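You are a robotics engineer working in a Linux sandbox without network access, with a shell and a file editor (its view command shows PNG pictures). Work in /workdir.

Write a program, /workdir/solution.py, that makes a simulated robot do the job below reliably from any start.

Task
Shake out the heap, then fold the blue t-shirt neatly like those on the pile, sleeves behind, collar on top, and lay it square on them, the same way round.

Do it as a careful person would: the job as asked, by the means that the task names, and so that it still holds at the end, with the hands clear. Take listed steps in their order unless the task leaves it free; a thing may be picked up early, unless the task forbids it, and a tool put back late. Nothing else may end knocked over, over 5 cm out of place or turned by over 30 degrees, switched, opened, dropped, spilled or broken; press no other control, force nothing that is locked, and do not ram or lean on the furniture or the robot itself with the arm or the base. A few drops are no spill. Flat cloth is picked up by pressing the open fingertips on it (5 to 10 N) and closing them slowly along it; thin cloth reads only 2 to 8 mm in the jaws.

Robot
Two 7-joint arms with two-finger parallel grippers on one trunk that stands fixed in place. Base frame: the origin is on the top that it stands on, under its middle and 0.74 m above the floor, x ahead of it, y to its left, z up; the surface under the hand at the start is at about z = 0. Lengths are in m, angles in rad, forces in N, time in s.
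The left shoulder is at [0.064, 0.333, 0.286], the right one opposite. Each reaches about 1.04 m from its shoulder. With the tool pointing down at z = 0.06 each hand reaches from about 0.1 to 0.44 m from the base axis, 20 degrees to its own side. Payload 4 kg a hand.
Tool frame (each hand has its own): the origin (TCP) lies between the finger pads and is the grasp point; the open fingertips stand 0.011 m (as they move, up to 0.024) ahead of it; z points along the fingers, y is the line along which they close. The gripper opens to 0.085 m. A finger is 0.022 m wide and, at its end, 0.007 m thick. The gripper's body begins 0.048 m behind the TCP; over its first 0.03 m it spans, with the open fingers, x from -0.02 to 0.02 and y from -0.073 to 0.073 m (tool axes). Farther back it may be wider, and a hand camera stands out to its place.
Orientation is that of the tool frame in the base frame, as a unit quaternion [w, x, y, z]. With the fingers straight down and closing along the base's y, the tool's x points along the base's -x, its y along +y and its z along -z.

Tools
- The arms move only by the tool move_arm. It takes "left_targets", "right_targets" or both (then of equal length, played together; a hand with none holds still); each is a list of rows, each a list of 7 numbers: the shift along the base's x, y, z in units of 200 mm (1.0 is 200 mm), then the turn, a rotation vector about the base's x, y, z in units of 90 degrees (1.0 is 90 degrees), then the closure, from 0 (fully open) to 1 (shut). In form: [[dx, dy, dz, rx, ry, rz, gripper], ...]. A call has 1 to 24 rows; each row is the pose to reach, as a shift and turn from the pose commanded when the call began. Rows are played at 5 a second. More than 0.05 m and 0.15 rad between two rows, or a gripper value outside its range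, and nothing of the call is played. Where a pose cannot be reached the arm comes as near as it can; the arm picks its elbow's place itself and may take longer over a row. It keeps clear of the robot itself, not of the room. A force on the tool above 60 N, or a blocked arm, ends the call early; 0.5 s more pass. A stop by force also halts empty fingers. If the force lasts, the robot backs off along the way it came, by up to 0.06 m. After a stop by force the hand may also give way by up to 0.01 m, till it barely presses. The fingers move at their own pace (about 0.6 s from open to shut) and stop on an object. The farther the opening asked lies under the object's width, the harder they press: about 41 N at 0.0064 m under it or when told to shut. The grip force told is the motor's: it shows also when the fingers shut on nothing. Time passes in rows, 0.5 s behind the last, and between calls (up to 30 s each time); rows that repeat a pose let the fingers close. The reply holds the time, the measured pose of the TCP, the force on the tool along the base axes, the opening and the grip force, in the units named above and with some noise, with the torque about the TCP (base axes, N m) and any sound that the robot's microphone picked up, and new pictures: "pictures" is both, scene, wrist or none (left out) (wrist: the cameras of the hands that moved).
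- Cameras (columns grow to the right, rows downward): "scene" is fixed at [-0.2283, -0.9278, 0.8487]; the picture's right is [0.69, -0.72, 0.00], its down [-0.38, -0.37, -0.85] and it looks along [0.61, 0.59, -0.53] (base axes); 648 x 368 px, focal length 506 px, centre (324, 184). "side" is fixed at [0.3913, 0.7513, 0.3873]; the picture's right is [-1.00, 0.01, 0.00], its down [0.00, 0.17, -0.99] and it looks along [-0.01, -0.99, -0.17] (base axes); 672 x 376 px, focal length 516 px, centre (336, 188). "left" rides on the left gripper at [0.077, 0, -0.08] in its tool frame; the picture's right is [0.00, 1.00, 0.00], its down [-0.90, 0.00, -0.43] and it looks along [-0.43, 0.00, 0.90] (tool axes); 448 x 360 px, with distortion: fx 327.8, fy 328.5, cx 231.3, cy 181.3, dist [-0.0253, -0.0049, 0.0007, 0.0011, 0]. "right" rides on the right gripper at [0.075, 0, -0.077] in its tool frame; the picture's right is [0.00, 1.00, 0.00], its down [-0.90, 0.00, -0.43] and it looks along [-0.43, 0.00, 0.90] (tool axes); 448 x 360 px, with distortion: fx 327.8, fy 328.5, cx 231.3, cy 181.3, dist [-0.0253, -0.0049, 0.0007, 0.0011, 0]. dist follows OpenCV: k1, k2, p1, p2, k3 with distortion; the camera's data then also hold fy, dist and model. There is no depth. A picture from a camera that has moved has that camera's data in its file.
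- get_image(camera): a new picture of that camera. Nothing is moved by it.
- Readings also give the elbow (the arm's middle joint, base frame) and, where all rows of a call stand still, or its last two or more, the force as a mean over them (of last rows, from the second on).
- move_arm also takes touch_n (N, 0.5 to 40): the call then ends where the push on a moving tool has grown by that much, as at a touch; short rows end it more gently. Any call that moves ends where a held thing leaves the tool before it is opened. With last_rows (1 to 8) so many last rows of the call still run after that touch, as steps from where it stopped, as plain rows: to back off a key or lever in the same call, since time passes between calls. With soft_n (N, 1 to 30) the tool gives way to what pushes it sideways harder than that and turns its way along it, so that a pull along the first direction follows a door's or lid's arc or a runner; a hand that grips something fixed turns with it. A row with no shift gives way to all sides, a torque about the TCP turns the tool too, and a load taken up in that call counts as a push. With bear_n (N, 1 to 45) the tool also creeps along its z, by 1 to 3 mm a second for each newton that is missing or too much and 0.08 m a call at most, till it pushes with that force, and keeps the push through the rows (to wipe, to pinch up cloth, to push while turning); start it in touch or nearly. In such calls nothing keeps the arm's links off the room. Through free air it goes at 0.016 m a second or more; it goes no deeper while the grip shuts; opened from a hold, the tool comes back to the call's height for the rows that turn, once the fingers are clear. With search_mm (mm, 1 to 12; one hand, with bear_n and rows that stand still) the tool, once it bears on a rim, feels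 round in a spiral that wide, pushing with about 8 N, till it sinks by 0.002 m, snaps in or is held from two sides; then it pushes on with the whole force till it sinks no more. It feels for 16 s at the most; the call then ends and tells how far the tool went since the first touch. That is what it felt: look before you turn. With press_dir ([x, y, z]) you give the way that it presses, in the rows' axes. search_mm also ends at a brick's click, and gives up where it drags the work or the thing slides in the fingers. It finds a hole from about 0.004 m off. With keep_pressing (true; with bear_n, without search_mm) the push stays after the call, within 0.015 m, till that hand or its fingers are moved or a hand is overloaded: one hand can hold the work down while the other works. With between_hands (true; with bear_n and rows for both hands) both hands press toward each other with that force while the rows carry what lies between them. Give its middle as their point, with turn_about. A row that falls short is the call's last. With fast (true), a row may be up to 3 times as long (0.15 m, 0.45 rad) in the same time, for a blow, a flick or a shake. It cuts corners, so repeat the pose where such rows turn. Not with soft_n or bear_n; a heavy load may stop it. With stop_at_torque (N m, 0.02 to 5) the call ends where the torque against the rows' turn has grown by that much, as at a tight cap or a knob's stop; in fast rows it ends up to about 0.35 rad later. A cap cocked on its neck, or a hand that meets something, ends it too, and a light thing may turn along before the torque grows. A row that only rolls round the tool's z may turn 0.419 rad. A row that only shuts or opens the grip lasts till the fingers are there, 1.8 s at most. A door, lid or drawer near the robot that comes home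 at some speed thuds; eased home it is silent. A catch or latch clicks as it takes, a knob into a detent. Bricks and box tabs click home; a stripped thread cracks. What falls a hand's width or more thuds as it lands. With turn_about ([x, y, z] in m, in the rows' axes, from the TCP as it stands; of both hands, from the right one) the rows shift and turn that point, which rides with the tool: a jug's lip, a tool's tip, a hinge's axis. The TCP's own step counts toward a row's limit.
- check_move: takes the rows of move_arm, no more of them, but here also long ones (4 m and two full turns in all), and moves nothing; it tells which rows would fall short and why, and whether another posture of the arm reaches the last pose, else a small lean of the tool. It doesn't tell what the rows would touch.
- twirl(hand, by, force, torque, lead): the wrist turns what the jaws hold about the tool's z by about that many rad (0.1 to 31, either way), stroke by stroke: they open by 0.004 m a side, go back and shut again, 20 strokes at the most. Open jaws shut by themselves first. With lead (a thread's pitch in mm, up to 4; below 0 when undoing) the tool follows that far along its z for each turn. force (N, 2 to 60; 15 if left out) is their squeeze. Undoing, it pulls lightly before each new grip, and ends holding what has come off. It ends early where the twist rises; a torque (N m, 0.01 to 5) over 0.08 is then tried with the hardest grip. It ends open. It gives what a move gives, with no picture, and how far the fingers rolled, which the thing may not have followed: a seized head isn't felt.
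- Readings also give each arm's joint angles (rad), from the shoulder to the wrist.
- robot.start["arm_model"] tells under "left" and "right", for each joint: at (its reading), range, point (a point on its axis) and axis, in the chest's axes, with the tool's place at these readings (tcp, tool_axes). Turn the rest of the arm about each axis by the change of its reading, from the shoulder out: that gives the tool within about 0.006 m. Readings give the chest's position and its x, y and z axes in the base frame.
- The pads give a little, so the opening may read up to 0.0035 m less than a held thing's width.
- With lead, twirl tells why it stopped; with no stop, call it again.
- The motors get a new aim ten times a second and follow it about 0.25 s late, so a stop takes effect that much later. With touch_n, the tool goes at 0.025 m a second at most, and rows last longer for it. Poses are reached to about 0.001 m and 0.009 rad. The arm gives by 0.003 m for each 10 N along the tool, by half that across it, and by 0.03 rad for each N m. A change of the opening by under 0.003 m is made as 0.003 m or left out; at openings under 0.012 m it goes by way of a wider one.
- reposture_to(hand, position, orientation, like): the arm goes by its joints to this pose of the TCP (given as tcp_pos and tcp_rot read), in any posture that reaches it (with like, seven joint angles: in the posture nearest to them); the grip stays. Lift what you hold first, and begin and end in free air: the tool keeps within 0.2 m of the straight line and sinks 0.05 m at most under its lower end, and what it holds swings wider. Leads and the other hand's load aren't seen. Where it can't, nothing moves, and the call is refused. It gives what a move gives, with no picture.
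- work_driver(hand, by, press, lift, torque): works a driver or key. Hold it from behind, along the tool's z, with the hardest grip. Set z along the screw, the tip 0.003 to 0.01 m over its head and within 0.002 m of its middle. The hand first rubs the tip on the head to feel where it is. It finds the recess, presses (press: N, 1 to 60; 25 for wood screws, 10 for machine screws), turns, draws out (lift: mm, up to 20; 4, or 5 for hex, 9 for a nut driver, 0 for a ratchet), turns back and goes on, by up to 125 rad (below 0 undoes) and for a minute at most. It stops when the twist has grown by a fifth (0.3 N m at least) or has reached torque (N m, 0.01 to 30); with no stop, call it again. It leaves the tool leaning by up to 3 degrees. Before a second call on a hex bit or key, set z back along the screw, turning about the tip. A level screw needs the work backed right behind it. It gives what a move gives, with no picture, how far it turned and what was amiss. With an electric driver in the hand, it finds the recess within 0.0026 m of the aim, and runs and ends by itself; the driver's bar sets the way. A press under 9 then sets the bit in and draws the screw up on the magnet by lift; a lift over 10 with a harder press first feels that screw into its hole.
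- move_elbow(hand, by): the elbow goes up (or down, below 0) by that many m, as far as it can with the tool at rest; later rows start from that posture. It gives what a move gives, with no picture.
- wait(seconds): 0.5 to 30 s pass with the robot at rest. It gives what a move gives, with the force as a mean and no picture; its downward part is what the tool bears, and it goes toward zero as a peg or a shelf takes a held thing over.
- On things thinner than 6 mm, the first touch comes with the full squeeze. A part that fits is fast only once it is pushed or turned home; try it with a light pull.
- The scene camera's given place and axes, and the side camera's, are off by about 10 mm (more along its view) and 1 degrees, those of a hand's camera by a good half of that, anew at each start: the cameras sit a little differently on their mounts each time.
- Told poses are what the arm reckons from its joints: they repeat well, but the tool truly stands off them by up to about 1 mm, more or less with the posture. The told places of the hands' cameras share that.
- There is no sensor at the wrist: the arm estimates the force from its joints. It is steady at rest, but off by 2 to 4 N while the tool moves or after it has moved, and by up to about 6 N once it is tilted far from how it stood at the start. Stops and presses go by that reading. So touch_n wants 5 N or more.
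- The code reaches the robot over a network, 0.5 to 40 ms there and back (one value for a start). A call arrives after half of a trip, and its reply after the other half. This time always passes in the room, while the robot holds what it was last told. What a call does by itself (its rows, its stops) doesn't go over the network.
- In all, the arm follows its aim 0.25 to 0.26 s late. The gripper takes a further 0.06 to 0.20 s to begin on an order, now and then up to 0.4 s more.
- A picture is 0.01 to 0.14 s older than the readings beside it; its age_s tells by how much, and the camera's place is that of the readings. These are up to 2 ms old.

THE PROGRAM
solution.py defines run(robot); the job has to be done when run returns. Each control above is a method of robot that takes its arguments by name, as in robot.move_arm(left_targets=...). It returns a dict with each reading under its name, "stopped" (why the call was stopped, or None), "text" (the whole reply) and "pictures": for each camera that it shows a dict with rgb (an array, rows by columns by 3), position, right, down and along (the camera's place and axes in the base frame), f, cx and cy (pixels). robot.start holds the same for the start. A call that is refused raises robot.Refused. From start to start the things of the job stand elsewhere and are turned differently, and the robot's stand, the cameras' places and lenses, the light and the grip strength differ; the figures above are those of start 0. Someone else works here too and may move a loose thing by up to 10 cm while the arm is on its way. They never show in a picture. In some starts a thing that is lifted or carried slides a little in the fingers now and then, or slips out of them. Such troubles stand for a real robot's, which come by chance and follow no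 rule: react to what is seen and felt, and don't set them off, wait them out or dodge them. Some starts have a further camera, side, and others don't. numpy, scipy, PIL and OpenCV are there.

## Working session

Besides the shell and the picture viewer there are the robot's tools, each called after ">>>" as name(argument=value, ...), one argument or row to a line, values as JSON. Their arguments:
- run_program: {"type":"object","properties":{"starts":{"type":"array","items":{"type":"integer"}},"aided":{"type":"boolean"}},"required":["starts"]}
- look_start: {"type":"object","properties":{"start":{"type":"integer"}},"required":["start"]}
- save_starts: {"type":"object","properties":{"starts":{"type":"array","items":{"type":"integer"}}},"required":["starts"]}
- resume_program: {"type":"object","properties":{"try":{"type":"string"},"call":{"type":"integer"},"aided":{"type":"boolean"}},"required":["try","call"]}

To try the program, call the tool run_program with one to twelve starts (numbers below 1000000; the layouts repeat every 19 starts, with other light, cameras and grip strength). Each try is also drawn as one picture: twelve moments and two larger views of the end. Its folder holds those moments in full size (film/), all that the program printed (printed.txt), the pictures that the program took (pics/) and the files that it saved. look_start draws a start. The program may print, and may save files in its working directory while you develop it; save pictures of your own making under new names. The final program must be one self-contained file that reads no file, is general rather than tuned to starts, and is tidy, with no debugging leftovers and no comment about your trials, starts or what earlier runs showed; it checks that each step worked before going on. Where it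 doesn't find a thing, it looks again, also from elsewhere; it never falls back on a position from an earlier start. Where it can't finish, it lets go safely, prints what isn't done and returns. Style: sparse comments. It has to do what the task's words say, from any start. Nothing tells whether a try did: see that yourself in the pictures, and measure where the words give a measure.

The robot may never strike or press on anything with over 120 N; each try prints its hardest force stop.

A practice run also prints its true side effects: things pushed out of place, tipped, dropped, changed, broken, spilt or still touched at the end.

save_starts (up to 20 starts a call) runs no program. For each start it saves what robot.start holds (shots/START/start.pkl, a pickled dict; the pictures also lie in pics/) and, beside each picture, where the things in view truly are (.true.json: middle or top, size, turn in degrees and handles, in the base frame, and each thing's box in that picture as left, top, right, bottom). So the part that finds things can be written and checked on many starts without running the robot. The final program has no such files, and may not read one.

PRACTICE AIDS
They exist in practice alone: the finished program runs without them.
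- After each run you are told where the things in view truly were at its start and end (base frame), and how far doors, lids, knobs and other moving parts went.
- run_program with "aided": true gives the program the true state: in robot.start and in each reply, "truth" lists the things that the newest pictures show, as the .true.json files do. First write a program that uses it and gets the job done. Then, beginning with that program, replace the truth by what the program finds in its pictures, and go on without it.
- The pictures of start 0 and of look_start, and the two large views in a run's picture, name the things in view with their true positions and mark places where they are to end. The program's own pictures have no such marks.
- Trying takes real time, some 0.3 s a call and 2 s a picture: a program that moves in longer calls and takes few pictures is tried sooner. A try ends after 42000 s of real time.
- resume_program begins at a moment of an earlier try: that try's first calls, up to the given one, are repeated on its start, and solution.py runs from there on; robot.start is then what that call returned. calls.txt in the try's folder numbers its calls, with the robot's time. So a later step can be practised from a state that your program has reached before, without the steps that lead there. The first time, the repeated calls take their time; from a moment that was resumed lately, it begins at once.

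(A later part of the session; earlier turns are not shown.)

```bash
cd /workdir && ls && wc -l src/* && cat mk.sh && cat v13.py && ls runs | tail -20
```

```text
dry.sh
e1.py
e2.py
e3.py
e4.py
e5.py
e5b.py
e6.py
e7.py
e8.py
ed.py
fake.py
geo.py
kin.py
lib.py
lib0.py
load.txt
mk.sh
mk0.sh
mont.py
mounts.pkl
old_arms.py
pics
runs
shots
shots.py
show.py
solution.py
src
src_13
src_e8
start0
t1.py
t10.py
t11.py
t12.py
t13.py
t14.py
t15.py
t16.py
t17.py
t18.py
t19.py
t2.py
t20.py
t21.py
t22.py
t3.py
t4.py
t5.py
t6.py
t7.py
t8.py
t9.py
tex.pkl
tex.py
v
v13.py
walls.pkl
   66 src/00_head.py
  132 src/10_view.py
  192 src/15_cloth.py
  423 src/20_arms.py
   80 src/30_eye.py
  143 src/40_tracks.py
  409 src/50_job.py
   31 src/dev.py
   46 src/wrap.py
 1522 total
cat src/[0-5]*.py src/dev.py src/wrap.py "$@" > solution.py
_V = {513:0, 227:0, 224:1, 235:2, 240:0, 270:1, 201:2, 206:0, 229:1, 207:2, 238:1, 231:3}.get(SID, 0)
if _V == 1:
    FOLDS[-1]['line'] = (0.07, 0.055); FOLDS[1]['line'] = (0.082, 0.066)
if _V == 2:
    FOLDS[-1].update(line=(0.068, 0.062), pull=0.004); FOLDS[1].update(line=(0.076, 0.068), pull=0.005); HALF_LEAD = 0.015
if _V == 3:
    FOLDS[-1].update(line=(0.068, 0.062), pull=0.004); FOLDS[1].update(line=(0.076, 0.068), pull=0.005, lift=0.125, back=0.125); HALF_GRIP = 0.06
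012_start205
012_start208
012_start210
012_start216
012_start251
012_start456
012_start475
012_start494
013_start201
013_start206
013_start207
013_start224
013_start227
013_start229
013_start231
013_start235
013_start238
013_start240
013_start270
013_start513
```

```bash
cd /workdir && cat src/00_head.py src/10_view.py src/15_cloth.py
```

```text
"""Shake out a heaped t-shirt, fold it and lay it on the pile."""
import contextlib
import itertools
from dataclasses import dataclass

import cv2
import numpy as np
from scipy import ndimage, optimize
from scipy.spatial.transform import Rotation

HANDS = ('left', 'right')
DEG = np.pi / 180


class GiveUp(Exception):
    """The job cannot be finished."""


class Blocked(Exception):
    """A move cannot be planned, or was stopped on its way."""


class Mishap(Exception):
    """The shirt is no longer as the work needs it."""


    """A step was not begun, and can be tried after a new look."""


def other(hand):
    return HANDS[1 - HANDS.index(hand)]


def unit(angle):
    return np.stack([np.cos(angle), np.sin(angle)], -1)


def across(v):
    return np.stack([-v[..., 1], v[..., 0]], -1)


def bearing(v):
    return np.arctan2(v[..., 1], v[..., 0])


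def wrap(angle):
    return (angle + np.pi) % (2 * np.pi) - np.pi


def length(v):
    return np.linalg.norm(v, axis=-1)


def direction(v):
    return v / np.maximum(length(v), 1e-9)[..., None]


def dot(a, b):
    return (a * b).sum(-1)


def at_height(xy, z):
    xy = np.asarray(xy, float)
    return np.concatenate([xy, np.broadcast_to(z, xy.shape[:-1])[..., None]], -1)


# ---------------------------------------------------------------- pictures

class Grid:
    """A raster over the table: columns along x, rows along y."""

    def __init__(self, low, high, cell):
        self.low, self.cell = np.asarray(low, float), cell
        self.shape = tuple(np.ceil((np.asarray(high) - low) / cell).astype(int)[::-1])
        rows, columns = np.indices(self.shape)
        self.xy = self.low + cell * np.stack([columns, rows], -1)

    @classmethod
    def around(cls, centre, radius, cell):
        return cls(np.asarray(centre) - radius, np.asarray(centre) + radius, cell)

    def pixel(self, xy):
        return (np.asarray(xy) - self.low) / self.cell

    def place(self, pixel):
        return self.low + self.cell * np.asarray(pixel, float)

    def read(self, image, xy, outside=0.0):
        pixel = self.pixel(xy)
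        flat = pixel.reshape(-1, 2).T[::-1]
        values = ndimage.map_coordinates(image, flat, output=float, order=1, cval=outside)
        return values.reshape(pixel.shape[:-1])

    def fill(self, *polygons):
        image = np.zeros(self.shape, np.uint8)
        for polygon in polygons:
            cv2.fillPoly(image, [np.round(self.pixel(polygon) * 8).astype(np.int32)], 1, shift=3)
        return image > 0

    def distance(self, mask):
        """Signed distance to the mask in metres, negative inside it."""
        outer, inner = (cv2.distanceTransform(m.astype(np.uint8), cv2.DIST_L2, 5) for m in (~mask, mask))
        return np.clip((outer - inner + np.where(mask, 0.5, -0.5)) * self.cell, -1, 1)


class View:
    """A picture with its camera."""

    def __init__(self, picture):
        self.rgb = np.asarray(picture['rgb'])
        self.told = (np.array(picture['position'], float),
                     np.array([picture[k] for k in ('right', 'down', 'along')], float))
        self.position, self.axes = self.told
        self.focal = np.array([picture['f'], picture.get('fy', picture['f'])])
        self.centre = np.array([picture['cx'], picture['cy']])
        self.dist = np.array(picture.get('dist', np.zeros(5)), float)
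        self.clear = np.ones(self.rgb.shape[:2], np.uint8)

    def correct(self, mount):
        """Apply a shift and turn of the camera on its mount."""
        position, axes = self.told
        self.position = position + mount[:3] @ axes
        self.axes = Rotation.from_rotvec(mount[3:6]).as_matrix() @ axes
        return self

    def project(self, points):
        local = (points - self.position) @ self.axes.T
        depth = np.maximum(local[..., 2], 1e-3)
        x, y = np.clip(local[..., 0] / depth, -1.5, 1.5), np.clip(local[..., 1] / depth, -1.5, 1.5)
        k1, k2, p1, p2, k3 = self.dist
        r2 = x * x + y * y
        scale = 1 + r2 * (k1 + r2 * (k2 + r2 * k3))
        bent = np.stack([x * scale + 2 * p1 * x * y + p2 * (r2 + 2 * x * x),
                         y * scale + p1 * (r2 + 2 * y * y) + 2 * p2 * x * y], -1)
        return np.where(local[..., 2:] > 0.01, bent * self.focal + self.centre, -1e3)

    def rays(self, pixels):
        flat = ((np.asarray(pixels, float) - self.centre) / self.focal).reshape(-1, 1, 2)
        ideal = cv2.undistortPoints(flat, np.eye(3), self.dist).reshape(np.shape(pixels))
        return direction(at_height(ideal, 1.0) @ self.axes)

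    def hide_fingers(self):
        """Mask the dark fingers that reach in from the lower edge."""
        rgb = cv2.GaussianBlur(self.rgb, (0, 0), 1).astype(float)
        level = np.percentile(rgb.max(-1), 75)
        dark = (rgb.max(-1) < 0.5 * level) & (rgb[..., 2] - rgb[..., 0] < 0.25 * rgb[..., 2] + 3)
        height, width = dark.shape
        dark[:int(0.55 * height)] = False
        for half in (slice(0, width // 2), slice(width // 2, width)):
            labels, _ = ndimage.label(cv2.morphologyEx(dark[:, half].astype(np.uint8), cv2.MORPH_OPEN,
                                                       np.ones((5, 5))))
            finger = np.isin(labels, labels[-1][labels[-1] > 0])
            if finger.any():
                hull = cv2.convexHull(np.argwhere(finger)[:, ::-1] + [half.start, 0])
                cv2.fillPoly(self.clear, [hull], 0)
        self.clear = cv2.erode(self.clear, np.ones((13, 13)))
        return self

    def hide_spheres(self, centres, radii):
        rays, offsets = self.rays(np.indices(self.clear.shape[::-1]).T), centres - self.position
        cosines = np.sqrt(np.maximum(1 - (radii / length(offsets)) ** 2, 0))
        self.clear[(rays @ direction(offsets).T > cosines).any(-1)] = 0
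        return self

    def from_above(self, grid, z=0.0):
        """The picture laid on the plane at height z, and where it is valid."""
        pixels = self.project(at_height(grid.xy, z)).astype(np.float32)
        image = cv2.remap(self.rgb, pixels, None, cv2.INTER_CUBIC, borderMode=cv2.BORDER_REPLICATE)
        return image.astype(np.float32), cv2.remap(self.clear, pixels, None, cv2.INTER_NEAREST) > 0


def blueness(rgb):
    return (0.5 * (rgb[..., 1] + rgb[..., 2]) - rgb[..., 0]) / (rgb.max(-1) + 12.0)


def find_wall(views, bases):
    """The wall as (normal, offset): the longest dark line in the table's plane."""
    grid = Grid((-0.5, -1.0), (1.1, 1.0), 0.003)
    angles = np.arange(0, 360, 0.5) * DEG
    votes = np.zeros((len(angles), 400))
    for view in views:
        image, valid = view.from_above(grid)
        shade = np.log(image.mean(-1) + 5)
        depth = cv2.morphologyEx(cv2.GaussianBlur(shade, (0, 0), 0.7), cv2.MORPH_BLACKHAT, np.ones((7, 7)))
        usable = cv2.erode((valid & (blueness(image) < 0.15)).astype(np.uint8), np.ones((7, 7))) > 0
        line = usable & (depth > 0.06)
        weights, points = np.minimum(depth[line], 0.3), grid.xy[line]
        for k, normal in enumerate(unit(angles)):
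            bins = np.clip(np.round(points @ normal / grid.cell).astype(int), 0, 399)
            votes[k] += np.bincount(bins, weights, 400)
    votes[:, [0, -1]] = 0
    votes = ndimage.gaussian_filter1d(votes, 2, axis=1)
    offsets = np.arange(400) * grid.cell
    votes[offsets < (unit(angles) @ bases.T).max(1, keepdims=True) + 0.06] = 0
    k, j = np.unravel_index(votes.argmax(), votes.shape)
    return (unit(angles[k]), offsets[j]) if votes[k, j] > 5 else None

# ---------------------------------------------------------------- cloth in pictures

@dataclass
class Frame:
    """Coordinates on the table: v runs along the axis, toward the collar, and u to its left."""
    origin: np.ndarray
    axis: np.ndarray

    def at(self, u, v):
        return self.origin + np.multiply.outer(u, across(self.axis)) + np.multiply.outer(v, self.axis)

    def local(self, xy):
        return (xy - self.origin) @ np.array([across(self.axis), self.axis]).T

    def moved(self, u, v, turn=0.0):
        return Frame(self.at(u, v), unit(bearing(self.axis) + turn))


def detail(image):
    shade = np.log(image.mean(-1) + 8)
    return cv2.GaussianBlur(shade, (0, 0), 0.7) - cv2.GaussianBlur(shade, (0, 0), 7)


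def shrunk(mask, cells):
    kernel = cv2.getStructuringElement(cv2.MORPH_ELLIPSE, (2 * cells + 1,) * 2)
    return cv2.erode(mask.astype(np.uint8), kernel) > 0


def cloth_in(image, valid):
    blue = blueness(cv2.GaussianBlur(image, (0, 0), 0.6))
    split = 0.12
    for _ in range(3):
        cloth, rest = blue[valid & (blue > split)], blue[valid & (blue <= split)]
        if min(len(cloth), len(rest)) > 200:
            split = np.clip(0.55 * np.median(cloth) + 0.45 * np.median(rest), 0.05, 0.25)
    return valid & (blue > split)


def peak(scores):
    """The best score of a map and its place, to a part of a cell."""
    _, best, _, (x, y) = cv2.minMaxLoc(scores)
    if not (0 < x < scores.shape[1] - 1 and 0 < y < scores.shape[0] - 1):
        return -1.0, np.array([x, y], float)
    lines = scores[y, x - 1:x + 2], scores[y - 1:y + 2, x]
    return best, np.array([x, y]) + [0.5 * (a - c) / min(a - 2 * b + c, -1e-6) for a, b, c in lines]


class Spots:
    """Spots on the cloth that were found again in several pictures."""

    def __init__(self, views, centre, z, doubt, reach):
        self.views, self.z, self.trust = views, z, 0.0012 / doubt
        grid, half = Grid.around(centre, 0.2, 0.0012), 13
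        reach = int(reach / grid.cell)
        layers = [view.from_above(grid, z) for view in views]
        images = [detail(image) for image, _ in layers]
        inner = [shrunk(ndimage.binary_fill_holes(cloth_in(*layer)) & layer[1], half) for layer in layers]
        border = np.pad(np.ones(np.subtract(grid.shape, 2 * (half + reach + 1)), bool), half + reach + 1)
        first = np.argmax([mask.sum() for mask in inner])
        corners = cv2.goodFeaturesToTrack(images[first], 50, 0.01, 9, mask=(inner[first] & border).astype(np.uint8), blockSize=9)
        corners = np.zeros((0, 2), int) if corners is None else corners[:, 0].astype(int)
        places, found = np.zeros((len(corners), len(views), 2)), np.zeros((len(corners), len(views)))
        for (k, (x, y)), (j, image) in itertools.product(enumerate(corners), enumerate(images)):
            patch, window = (picture[y - r:y + r + 1, x - r:x + r + 1] for picture, r in ((images[first], half), (image, half + reach)))
            scores = cv2.matchTemplate(window, patch, cv2.TM_CCOEFF_NORMED)
            score, shift = peak(scores)
            places[k, j] = shift - reach + (x, y)
            rival = cv2.circle(scores, tuple(shift.round().astype(int)), 4, -1.0, -1).max()
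            found[k, j] = score > max(0.6, rival + 0.08) and inner[j][int(places[k, j, 1]), int(places[k, j, 0])]
        points = at_height(grid.place(places), z)[found.sum(1) > 1]
        self.found = found[found.sum(1) > 1]
        self.rays = np.stack([direction(points[:, j] - view.position) @ view.axes.T for j, view in enumerate(views)], 1)

    def meet(self, mount):
        """Where the rays to each spot meet, and by how much they miss it and it misses the likely height."""
        origins = np.array([view.correct(mount).position for view in self.views])
        rays = np.einsum('svi,vij->svj', self.rays, np.array([view.axes for view in self.views]))
        normal = self.found[..., None, None] * (np.eye(3) - rays[..., None] * rays[..., None, :])
        level = np.diag([0, 0, self.trust ** 2])
        points = np.linalg.solve(normal.sum(1) + level, (normal @ origins[..., None]).sum(1) + level[:, 2:] * self.z)
        misses = normal @ (points[:, None] - origins[..., None])
        return points[..., 0], np.append(misses, self.trust * (points[:, 2] - self.z))


def calibrate(bundles, mount):
    """The camera's shift and turn on its mount that make its pictures agree."""
    def misses(trial):
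        parts = [np.arcsinh(spots.meet(trial)[1] / 0.0012) / np.sqrt(len(spots.found) + 10) for spots in bundles]
        return np.concatenate(parts + [trial / ([0.005] * 3 + [0.01] * 3)])

    return optimize.least_squares(misses, mount, x_scale=0.005, max_nfev=30).x


def trace(*lines, mirror=True):
    """Points (u, v) along the given lines and their mirror images."""
    points = np.concatenate([np.linspace(a, b, int(length(np.subtract(b, a)) / 0.008) + 1, endpoint=False)
                             for line in lines for a, b in zip(line, line[1:])])
    return np.vstack([points, points * [-1, 1]]) if mirror else points


class Shape:
    """The cloth that some pictures show, laid on the plane at height z."""

    def __init__(self, views, grid, z, newest=False):
        """Cloth is where no picture shows bare table; with `newest`, where the last one to see a place does not."""
        self.grid = grid
        self.seen, self.marks, bare, bright = np.zeros((4, *grid.shape), bool)
        for view in views:
            image, valid = view.from_above(grid, z)
            blue = cloth_in(image, valid)
            table = valid & ~ndimage.binary_fill_holes(blue)
            self.seen |= valid
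            self.marks |= valid & ~table & ~blue & (image[..., 0] > np.median(image[blue, 0] if blue.any() else 0))
            bare = bare & ~(newest & valid) | table
            if table.any():
                bright |= valid & (image.mean(-1) > 0.4 * np.median(image[table]))
        self.mask, self.dark = ndimage.binary_fill_holes(self.seen & ~bare), self.seen & ~bright

    def without(self, polygon):
        """Treat an area as unseen."""
        self.seen = self.seen & ~self.grid.fill(polygon)
        self.mask = self.mask & self.seen
        return self

    def patches(self, mask, least):
        labels, count = ndimage.label(~shrunk(~shrunk(mask, 2), 2))
        sizes = np.bincount(labels.ravel())[1:] * self.grid.cell ** 2
        return [ndimage.binary_fill_holes(labels == k + 1) for k in np.argsort(-sizes) if sizes[k] > least]

    def keep(self, patch):
        self.mask = self.mask & patch
        return self

    @property
    def points(self):
        return self.grid.xy[self.mask]

    def prints(self):
        """The middles of the bright parts of all prints that show."""
        marks = self.marks & shrunk(self.mask, 3)
        labels, count = ndimage.label(~shrunk(~marks, round(0.012 / self.grid.cell)))
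        groups = [self.grid.xy[marks & (labels == k + 1)] for k in range(count)]
        return [np.median(spots, axis=0) for spots in groups if len(spots) * self.grid.cell ** 2 > 0.0003]

    def print_centre(self, near, radius):
        return next((centre for centre in self.prints() if length(centre - near) < radius), None)

    def fit(self, outline, near=None, around=None):
        """The frame in which an outline lies best on the cloth's edge, and the share of it that does."""
        distance, known = self.grid.distance(self.mask), shrunk(self.seen, 3).astype(np.float32)
        middle = outline.mean(0)
        u, v = (outline - middle).T

        def gaps(pose):
            axis = unit(pose[..., 2:])
            xy = pose[..., None, :2] + u[:, None] * across(axis) + v[:, None] * axis
            return np.abs(self.grid.read(distance, xy)), self.grid.read(known, xy)

        def cost(pose, scale=0.003):
            gap, weight = gaps(pose)
            return (weight * np.log1p((gap / scale) ** 2) + (1 - weight) * 1.5).mean(-1)

        if near is None:
            step, depth = round(0.012 / self.grid.cell), np.hypot(u, v).min()
            centres = self.grid.xy[::step, ::step][np.abs(distance[::step, ::step] + depth - 0.005) < 0.022]
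            centres = centres if around is None else centres[length(centres - around) < 0.05]
            seeds = np.array([[*centre, turn] for centre in centres for turn in np.arange(60) * 6 * DEG])
            if not len(seeds):
                return None, 0.0
            costs = cost(seeds, 0.008).reshape(-1, 4, 15).swapaxes(0, 1).reshape(4, -1)
            seeds = seeds.reshape(-1, 4, 15, 3).swapaxes(0, 1).reshape(4, -1, 3)[np.arange(4), costs.argmin(1)]
        else:
            shifts = itertools.product(*[np.arange(-5, 6) * 0.01] * 2, np.arange(-3, 4) * 4 * DEG)
            seeds = np.array([*near.at(*middle), bearing(near.axis)]) + list(shifts)
            seeds = seeds[[cost(seeds, 0.008).argmin()]]
        simplex = np.vstack([np.zeros(3), np.diag([0.005, 0.005, 0.04])])
        pose = min((optimize.minimize(cost, seed, method='Nelder-Mead', options=dict(initial_simplex=seed + simplex))
                    for seed in seeds), key=lambda result: result.fun).x
        gap, weight = gaps(pose)
        return Frame(pose[:2], unit(pose[2])).moved(*-middle), np.mean(weight * (gap < 0.007)) / max(weight.mean(), 0.8)

    def sides(self, frame, rows):
        """How far the cloth reaches to the left and to the right at each v."""
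        u, v = frame.local(self.points).T
        bands = np.abs(v - np.asarray(rows)[:, None]) < 0.006
        return np.where(bands, u, -1).max(1), np.where(bands, -u, -1).max(1)

    def ends(self, frame, low, high):
        """The least and the greatest v of the cloth between two u."""
        u, v = frame.local(self.points).T
        inside = v[(u > low) & (u < high)]
        return np.percentile(inside, [0.3, 99.7]) if len(inside) else np.zeros(2)
```

```bash
cd /workdir && cat src/20_arms.py
```

```text
# ---------------------------------------------------------------- arms
# A pose is [x, y, z, yaw, pitch, roll, opening]. The place is that of the fingertips, yaw is the
# bearing of the camera's side of the hand, and pitch leans the wrist toward that side.

WIDEST = 0.085
HAND_SPHERES = np.array([
    [0, 0, -0.26, 0.047], [0, 0, -0.21, 0.047], [0, 0, -0.16, 0.047], [0.055, 0, -0.16, 0.033],
    [0, 0, -0.11, 0.042], [0.083, 0, -0.09, 0.028], [-0.05, 0, -0.1, 0.022],
    [0, 0.038, -0.06, 0.026], [0, -0.038, -0.06, 0.026], [0, 0.008, -0.005, 0.014], [0, -0.008, -0.005, 0.014]])
SPREAD = np.array([0, 0, 0, 0, 0, 0, 0, 0.12, -0.12, 0.5, -0.5])
RADII = np.concatenate([[0.06, 0.065, 0.075, 0.065, 0.055, 0.055], HAND_SPHERES[:, 3]])
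MARGIN = 0.012
SWAY = 0.02 * (np.arange(len(RADII)) == 2)
TOLERABLE = 4.0
TILTS = np.vstack([[0, 0], 14 * DEG * unit(np.arange(4) * 90 * DEG), 28 * DEG * unit(np.arange(8) * 45 * DEG)])


def tip_length(opening):
    return 0.024 - 0.013 * (opening / WIDEST) ** 2.6


def tool_axes(pose):
    cy, cp, cr = np.moveaxis(np.cos(pose[..., 3:6]), -1, 0)
    sy, sp, sr = np.moveaxis(np.sin(pose[..., 3:6]), -1, 0)
    return np.stack([cy * cp, sy * cp, -sp,
                     sy * cr - cy * sp * sr, -sy * sp * sr - cy * cr, -cp * sr,
                     -cy * sp * cr - sy * sr, cy * sr - sy * sp * cr, -cp * cr], -1).reshape(cy.shape + (3, 3))


def tool_point(pose):
    return pose[..., :3] - tip_length(pose[..., 6:]) * tool_axes(pose)[..., 2, :]


def make_poses(xy, z, closing, lean=(0.0, 0.0), opening=0.0):
    """Poses whose jaws close along the bearing `closing`, the wrist leaning along the vector `lean`."""
    xy, lean = np.asarray(xy, float), np.asarray(lean, float)
    yaw = np.asarray(closing) + np.pi / 2
    parts = xy[..., 0], xy[..., 1], z, yaw, dot(lean, unit(yaw)), dot(lean, unit(np.asarray(closing))), opening
    return np.stack(np.broadcast_arrays(*parts), -1)


def raised(pose, by, opening=None):
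    pose = pose + np.multiply.outer(by, np.eye(7)[2])
    if opening is not None:
        pose[..., 6] = opening
    return pose


def efforts(path):
    """How many plain rows each step of a path takes."""
    turns = Rotation.from_matrix(tool_axes(path))
    return np.maximum(length(np.diff(tool_point(path), axis=0)) / 0.047, (turns[1:].inv() * turns[:-1]).magnitude() / 0.142)


def excess(value):
    return (np.maximum(value, 0) / 0.003) ** 2


def soften(strain):
    return 2 * np.sqrt(strain + 1) - 2


class Arm:
    """One arm, reckoned with its elbow up."""

    def __init__(self, start, hand):
        model = start['arm_model'][hand]
        points = np.array(model['point']) @ np.array(start['chest axes']) + start['chest position']
        self.base = points[0, :2]
        self.shoulder = np.append(self.base, points[1, 2])
        self.upper, self.fore = length(points[3] - points[1]), length(points[5] - points[3])
        self.hand = length(np.array(model['tcp']) - model['point'][5])
        self.sense = np.sign(model['axis'][0][2])
        self.limits = np.array(model['range'])[:, 1]

    def skeleton(self, pose):
        axes = tool_axes(pose)
        tcp = pose[..., :3] - tip_length(pose[..., 6:]) * axes[..., 2, :]
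        wrist = tcp - self.hand * axes[..., 2, :]
        span = length(wrist - self.shoulder)[..., None]
        along = (wrist - self.shoulder) / span
        out = np.minimum((span ** 2 + self.upper ** 2 - self.fore ** 2) / (2 * span), self.upper)
        up = direction(np.eye(3)[2] - along * along[..., 2:])
        return axes, tcp, wrist, self.shoulder + out * along + np.sqrt(self.upper ** 2 - out ** 2) * up

    def azimuth(self, pose):
        return bearing(self.skeleton(pose)[2][..., :2] - self.base)

    def body(self, pose):
        """Centres of the spheres that cover the arm, and how far it is beyond its joints' limits."""
        axes, tcp, wrist, elbow = self.skeleton(pose)
        local = HAND_SPHERES[:, :3] + (SPREAD * pose[..., 6:])[..., None] * np.eye(3)[1]
        links = [elbow + k * (self.shoulder - elbow) for k in (0.55, 0.25)] + \
                [elbow + k * (wrist - elbow) for k in (0, 0.33, 0.66, 1)]
        centres = np.concatenate([np.stack(links, -2), tcp[..., None, :] + local @ axes], -2)
        span, azimuth = length(wrist - self.shoulder), bearing(wrist[..., :2] - self.base)
        bend = np.arccos(np.clip(dot(direction(wrist - elbow), axes[..., 2, :]), -1, 1))
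        beyond = (0.262 - span, span - (self.upper + self.fore - 0.02), 0.16 - length(wrist[..., :2] - self.base),
                  0.1 * (bend - self.limits[5] + 0.1), 0.1 * (np.abs(azimuth) - self.limits[0] + 0.04),
                  0.1 * (np.abs(pose[..., 3] - azimuth) - self.limits[6] + 0.4))
        return centres, sum(map(excess, beyond))

    def joints(self, pose):
        axes, _, wrist, elbow = self.skeleton(pose)
        azimuth = self.azimuth(pose)
        upper, fore = (np.arctan2(v[:2] @ unit(azimuth), v[2]) for v in (elbow - self.shoulder, wrist - elbow))
        x, _, z = Rotation.from_euler('ZY', [azimuth, fore]).inv().apply(axes)
        twist = wrap(2 * bearing(z)) / 2
        bend = np.arctan2(z[:2] @ unit(twist), z[2])
        spin = -bearing(-Rotation.from_euler('ZY', [twist, bend]).inv().apply(x))
        spin = pose[3] - azimuth + wrap(spin - pose[3] + azimuth)
        return np.array([self.sense * azimuth, upper, 0, wrap(fore - upper), -self.sense * twist, bend, self.sense * spin])

    def untwisted(self, poses):
        return poses - np.eye(7)[3] * 2 * np.pi * np.round(np.mean(poses[..., 3] - self.azimuth(poses)) / (2 * np.pi))

    def polar(self, pose):
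        offset, azimuth = pose[:2] - self.base, self.azimuth(pose)
        return np.array([azimuth + wrap(bearing(offset) - azimuth), length(offset), *pose[2:]])

    def cartesian(self, polar):
        return np.concatenate([self.base + polar[..., 1:2] * unit(polar[..., 0]), polar[..., 2:]], -1)


@dataclass
class Plan:
    paths: np.ndarray
    hands: tuple
    strain: float
    cost: float

    def part(self, frames):
        return {hand: self.paths[HANDS.index(hand), frames] for hand in self.hands}


class Planner:
    """Keeps the arms off the wall, the things on the table and each other."""

    def __init__(self, start):
        self.arms = {hand: Arm(start, hand) for hand in HANDS}
        self.wall = None
        # Upright cylinders [x, y, radius, top]: the arms' columns, then the mast between them.
        self.posts = np.array([[*arm.base, 0.057, 0.34] for arm in self.arms.values()] +
                              [[0, 0, 0.052, 0.06], [0.045, 0, 0.04, 0.11], [-0.025, 0, 0.04, 0.25], [-0.085, 0, 0.055, 1.0]])
        self.rest = {}

    def alone(self, hand, poses):
        centres, strain = self.arms[hand].body(poses)
        radii = RADII + MARGIN
        strain = strain + excess(centres[..., :2] @ self.wall[0] + radii + SWAY - self.wall[1]).sum(-1)
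        strain = strain + excess(RADII[6:-2] + 0.005 - centres[..., 6:-2, 2]).sum(-1)
        x, y, z = np.moveaxis(centres[..., 2:, None, :], -1, 0)
        beside = np.hypot(x - self.posts[:, 0], y - self.posts[:, 1]) - self.posts[:, 2]
        gaps = np.maximum(beside, z - self.posts[:, 3]).min(-1)
        return centres, strain + excess(np.minimum(radii[2:], 0.057) - gaps).sum(-1)

    def together(self, paths):
        (left, first), (right, second) = (self.alone(hand, path) for hand, path in zip(HANDS, paths))
        squares = dot(left, left)[..., None] + dot(right, right)[..., None, :] - 2 * left @ np.swapaxes(right, -1, -2)
        gaps = np.sqrt(np.maximum(squares, 0)) - RADII - RADII[:, None]
        return first + second + excess(MARGIN + 0.008 - gaps).sum((-1, -2))

    def relax(self, paths, hands, stiffness=4.0):
        """Turn and lean the hands till they keep clear; where the fingertips press, both stay level."""
        slack = np.zeros(paths.shape)
        for k in map(HANDS.index, hands):
            slack[k, :, 3:6] = 12 * DEG
            slack[k, paths[k, :, 2] < 0.005, 3:6] = 8 * DEG, 10 * DEG, 0
        free = np.argwhere(slack.any(1))
        probes = np.zeros((2, len(free) + 1, 1, 7))
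        probes[free[:, 0], np.arange(len(free)) + 1, 0, free[:, 1]] = 1e-5
        scale = slack / np.maximum(slack.max(1, keepdims=True), 1e-9)

        def cost(flat):
            bends = flat.reshape(slack.shape)
            strains = self.together((paths + bends * slack)[:, None] + probes)
            slope = np.zeros(slack.shape)
            slope[free[:, 0], :, free[:, 1]] = (strains[1:] - strains[0]) / 1e-5
            steps = np.diff(bends * scale, axis=1)
            slope = slope * slack + 2 * bends - 2 * stiffness * scale * np.diff(steps, axis=1, prepend=0, append=0)
            return strains[0].sum() + (bends ** 2).sum() + stiffness * (steps ** 2).sum(), slope.ravel()

        result = optimize.minimize(cost, np.zeros(slack.size), jac=True, method='L-BFGS-B',
                                   options=dict(maxfun=90, ftol=1e-4))
        paths = paths + result.x.reshape(slack.shape) * slack
        return Plan(paths, tuple(hands), self.together(paths).max(), result.fun / paths.shape[1])

    def grips(self, hand, track):
        """The two ways round in which a hand can follow a track."""
        flipped = track * [1, 1, 1, 1, -1, -1, 1] + np.eye(7)[3] * np.pi
        return np.array([self.arms[hand].untwisted(poses) for poses in (track, flipped)])

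    def sketch(self, tracks, hands=None):
        """Ways to share one or two tracks between the hands, as (rough cost, paths, hands), best first."""
        frames = np.arange(len(tracks[0]))
        tilts = np.zeros((len(TILTS), 1, len(frames), 7))
        tilts[..., 4:6] = TILTS[:, None, None]
        tilts[:, :, tracks[0][:, 2] < 0.005, 5] = 0
        ways = {}
        for hand in hands or HANDS:
            poses = np.concatenate([self.grips(hand, track) for track in tracks])
            price = dot(tilts, tilts) / (12 * DEG) ** 2
            best = (soften(self.alone(hand, poses + tilts)[1]) + price).argmin(0)
            ways[hand] = list(zip(poses, poses + tilts[best, 0, frames], price[best, 0, frames].mean(1)))
        options = []
        for chosen in [hands] if hands else itertools.permutations(HANDS, len(tracks)):
            lists = [ways[hand][2 * chosen.index(hand):][:2] if hand in chosen else
                     [(np.tile(self.rest[hand], (len(frames), 1)),) * 2 + (0,)] for hand in HANDS]
            options += [(*map(np.array, zip(*pair)), chosen) for pair in itertools.product(*lists)]
        strains = soften(self.together(np.stack([option[1] for option in options], 1))).mean(1)
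        return sorted(((strain + prices.sum(), paths, chosen)
                       for strain, (paths, _, prices, chosen) in zip(strains, options)), key=lambda option: option[0])

    def plan(self, tracks, hands=None, tries=3):
        """The best paths along one or two tracks."""
        plans = []
        for _, paths, chosen in self.sketch(tracks, hands)[:tries]:
            plans.append(self.relax(paths, chosen))
            if plans[-1].cost < 0.3:
                break
        return min(plans, key=lambda plan: plan.cost)

    def amend(self, plan, tracks):
        """The same grips, taken through other places."""
        paths = plan.paths.copy()
        for hand, poses in zip(plan.hands, tracks):
            paths[HANDS.index(hand), :, :3] = poses[:, :3]
        return self.relax(paths, plan.hands)

    def route(self, starts, ends):
        """A way through free air for both hands, from random trees grown at its two ends."""
        arms, random = list(self.arms.values()), np.random.default_rng(0)
        first, last = (np.array([arm.polar(pose) for arm, pose in zip(arms, pair)]) for pair in (starts, ends))
        allowed = TOLERABLE / 2 + 1.5 * self.together(np.stack([starts, ends], 1)).max()

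        def poses(states):
            return np.array([arm.cartesian(states[..., k, :]) for k, arm in enumerate(arms)])

        def far(a, b):
            return length((a - b) * [0.5, 1, 1, 0.2, 0.35, 0.35, 0]).max(-1)

        def free(a, b):
            return self.together(poses(np.linspace(a, b, 32))).max(0) < allowed

        def extent(way):
            return sum(map(far, way, way[1:]))

        trees, ways = ([[first]], [[last]]), [[first, last]] if free(first, last) else []
        for spread in np.linspace(0.3, 1.3, 50):
            if len(ways) > 25 or ways and min(map(extent, ways)) < (1 + spread) * far(first, last) + 0.1:
                break
            shares = np.clip(random.uniform(-0.5, 1.5, (80, 2, 1)) + random.normal(0, spread / 4, (80, 2, 7)), 0, 1)
            vias = first + shares * (last - first) + spread * random.normal(0, [0.35, 0.08, 0.06, 0.4, 0.2, 0.2, 0], (80, 2, 7))
            vias[..., 2] = np.maximum(vias[..., 2], np.minimum(first, last)[:, 2])
            vias = vias[(self.together(poses(vias)) < TOLERABLE / 4) & (vias[..., 1] > 0.12).all(1)][:40]
            if not len(vias):
                continue
            links = []
            for tree in trees:
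                tips = np.array([chain[-1] for chain in tree])
                nearest = far(vias[:, None], tips).argmin(1)
                links.append([tree[k] + [via] if good else None for k, via, good in zip(nearest, vias, free(tips[nearest], vias))])
                tree.extend(filter(None, links[-1]))
            ways += [out + back[-2::-1] for out, back in zip(*links) if out and back]
        if not ways:
            raise Blocked('no free way')
        way = min(ways, key=extent)
        return poses(np.concatenate([np.linspace(a, b, int(far(a, b) / 0.01) + 2)[1:] for a, b in zip(way, way[1:])]))

    def choose_rests(self, work):
        """Poses in which each hand waits, out of the camera's sight of the work."""
        for hand, arm in self.arms.items():
            toward = bearing(work - arm.base)
            turn, radius, z, pitch = (a.ravel() for a in np.meshgrid(
                np.arange(-70, 71, 10) * DEG, (0.22, 0.27, 0.32), (0.25, 0.33, 0.41), (-0.3, 0, 0.3)))
            xy = arm.base + radius[:, None] * unit(toward + turn)
            poses = np.column_stack([xy, z, toward + turn, pitch, 0 * z, 0 * z])
            centres, strain = self.alone(hand, poses)
            nearness = np.maximum(0.46 - 0.4 * np.minimum(centres[..., 2], 0.5) - length(centres[..., :2] - work), 0).max(-1)
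            room = np.maximum((centres[..., :2] @ self.wall[0] + RADII).max(-1) + 0.05 - self.wall[1], 0)
            between = np.maximum(0.42 - length(xy - self.arms[other(hand)].base), 0)
            self.rest[hand] = poses[np.argmin(strain + 30 * (nearness + room + between) + 2 * np.abs(turn) + np.abs(pitch) - 3 * radius)]


class Body:
    """Drives the robot and keeps the poses that it was last told."""

    def __init__(self, robot):
        self.robot, self.reading = robot, robot.start
        self.planner = Planner(robot.start)
        self.pose, self.pinching = {}, set()
        for hand, arm in self.planner.arms.items():
            yaw = bearing(robot.start[hand + '_tcp_pos'][:2] - arm.base) + arm.sense * robot.start[hand + '_joint angles'][6]
            self.pose[hand] = self.measured(hand, yaw, self.width(hand))

    def width(self, hand):
        return float(np.clip(self.reading[hand + '_grip_width'], 0, WIDEST))

    def measured(self, hand, near_yaw, opening):
        turn = Rotation.from_quat(np.roll(self.reading[hand + '_tcp_rot'], -1))
        tips = self.reading[hand + '_tcp_pos'] + turn.apply([0, 0, tip_length(opening)])
        yaw, pitch, roll = (turn * Rotation.from_euler('x', np.pi)).as_euler('ZYX')
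        return np.array([*tips, near_yaw + wrap(yaw - near_yaw), pitch, roll, opening])

    def play(self, paths, fast=False, smooth=False, patience=2, **options):
        """Move hands through poses, together; tell why they stopped, if they did."""
        paths = {hand: np.vstack([self.pose[hand], path]) for hand, path in paths.items()}
        steps = np.max([efforts(path) for path in paths.values()], 0) / (3 if fast else 1) + 1e-6
        if smooth:
            total = np.append(0, np.cumsum(steps))
            clock = np.interp(np.linspace(0, total[-1], int(total[-1] * 1.02) + 2)[1:], total, np.arange(len(total)))
        else:
            clock = np.concatenate([k + np.arange(1, n + 1) / n for k, n in enumerate(np.ceil(steps * 1.02))])
        rows = {hand: np.column_stack([np.interp(clock, np.arange(len(path)), c) for c in path.T])
                for hand, path in paths.items()}
        while True:
            count = min(self.safe_rows(hand, poses[:24]) for hand, poses in rows.items())
            targets = {hand + '_targets': self.targets(hand, poses[:count]) for hand, poses in rows.items()}
            self.reading = self.robot.move_arm(**targets, **options, **({'fast': True} if fast else {}))
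            stopped, short = self.reading['stopped'], 'out of reach' in self.reading['text']
            for hand, poses in rows.items():
                aim = poses[count - 1]
                self.pose[hand] = self.measured(hand, aim[3], aim[6]) if stopped or short else aim
            if stopped:
                return stopped
            if short:
                return self.catch_up({hand: poses[count - 1:] for hand, poses in rows.items()}, patience, **options)
            rows = {hand: poses[count:] for hand, poses in rows.items() if count < len(poses)}
            if not rows:
                return None
            for hand, poses in rows.items():
                self.straighten(hand, poses[:24], free=smooth)

    def catch_up(self, rows, patience, **options):
        """After a pose that fell short, set the elbows right and go on."""
        if not patience:
            missed = max(length(poses[-1, :3] - self.pose[hand][:3]) for hand, poses in rows.items())
            return 'out of reach' if missed > 0.012 else None
        for hand in HANDS:
            self.note(hand, self.robot.move_elbow(hand=hand, by=0.2))
        return self.play(rows, patience=patience - 1, **options)

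    def drift(self, hand):
        """How far the elbow has swung aside from its highest place."""
        arm, pose = self.planner.arms[hand], self.pose[hand]
        return (self.reading[hand + '_elbow'] - arm.skeleton(pose)[3])[:2] @ across(unit(arm.azimuth(pose)))

    def elbow_room(self, hand, poses):
        arm, (normal, offset) = self.planner.arms[hand], self.planner.wall
        elbows = arm.skeleton(poses)[3][..., :2] + self.drift(hand) * across(unit(arm.azimuth(poses)))
        return offset - RADII[2] - elbows @ normal

    def safe_rows(self, hand, poses):
        """Twisting the hand swings the elbow aside: how many rows can go before it is set right."""
        arm = self.planner.arms[hand]
        twist = np.abs(poses[:, 3] - arm.azimuth(poses) - self.pose[hand][3] + arm.azimuth(self.pose[hand]))
        beyond = 0.125 * twist > np.clip(self.elbow_room(hand, poses), 0.04, 0.13)
        return max(beyond.argmax(), 1) if beyond.any() else len(poses)

    def targets(self, hand, poses):
        turns = Rotation.from_matrix(np.swapaxes(tool_axes(poses), 1, 2) @ tool_axes(self.pose[hand]))
        return np.column_stack([(tool_point(poses) - tool_point(self.pose[hand])) / 0.2,
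                                turns.as_rotvec() / (np.pi / 2), np.clip(1 - poses[:, 6] / WIDEST, 0, 1)]).tolist()

    def move(self, paths, **options):
        trouble = self.play(paths, **options)
        if trouble:
            raise Blocked(trouble)

    def travel(self, goals, onward=None):
        """Go through free air; a hand with no goal goes to its rest."""
        starts = np.array([self.pose[hand] for hand in HANDS])
        ends = np.array([goals.get(hand, self.planner.rest[hand]) for hand in HANDS])
        paths = dict(zip(HANDS, self.planner.route(starts, ends)))
        for hand in HANDS:
            self.straighten(hand, paths[hand], free=True)
        self.move(paths, smooth=True)
        for hand in HANDS:
            self.straighten(hand, self.pose[hand] if onward is None else onward[hand], free=True)

    def straighten(self, hand, ahead, free):
        """Bring a drifted elbow back up, the sooner if the poses ahead take it near the wall; an empty hand goes by its joints."""
        pose, joints = self.pose[hand], self.planner.arms[hand].joints(self.pose[hand])
        twisted = np.abs(joints - self.reading[hand + '_joint angles'])[[2, 6]].max() > 1
        limit = 0.02 if self.elbow_room(hand, ahead).min() < 0.04 else 0.07
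        if free and (twisted or abs(self.drift(hand)) > limit):
            quaternion = np.roll(Rotation.from_matrix(tool_axes(pose).T).as_quat(), 1)
            with contextlib.suppress(self.robot.Refused):
                self.note(hand, self.robot.reposture_to(hand=hand, position=tool_point(pose).tolist(),
                                                        orientation=quaternion.tolist(), like=joints.tolist()))
        if abs(self.drift(hand)) > max(limit, 0.04):
            self.note(hand, self.robot.move_elbow(hand=hand, by=0.2))

    def note(self, hand, reading):
        self.reading = reading
        if reading['stopped']:
            self.pose[hand] = self.measured(hand, *self.pose[hand][[3, 6]])

    def holds(self, hand):
        return hand in self.pinching and self.pose[hand][6] == 0 and self.width(hand) > 0.0012

    def pinch(self, plan):
        """From above the cloth, press the open fingertips on it and close them along it."""
        paths = plan.part([1, 1, 2])
        for poses in paths.values():
            poses[2, 3:6] = poses[0, 3:6]
            poses[:, 2] += np.array([0.018, 0, 0]) + 0.009 * abs(np.sin(poses[0, 4]))
        self.move({hand: poses[:2] for hand, poses in paths.items()})
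        self.pinching |= set(paths)
        self.move({hand: poses[2] for hand, poses in paths.items()})

    def release(self, ends):
        """Open the fingers, draw back along them and rise; `ends` gives the opened and the risen pose."""
        opening, leaving = {}, {}
        for hand, (opened, risen) in ends.items():
            held = self.pose[hand].copy()
            opened = np.concatenate([opened[:3], held[3:6], opened[6:]])
            held[2] = opened[2] = opened[2] + opened[6] / 2 * abs(np.sin(held[5])) + 0.009 * abs(np.sin(held[4]))
            opening[hand] = np.linspace(held, opened, 3)
            leaving[hand] = [raised(opened - np.append(0.03 * tool_axes(opened)[2], np.zeros(4)), 0.01), risen]
        self.play(opening)
        self.pinching -= set(ends)
        self.play(leaving)
```

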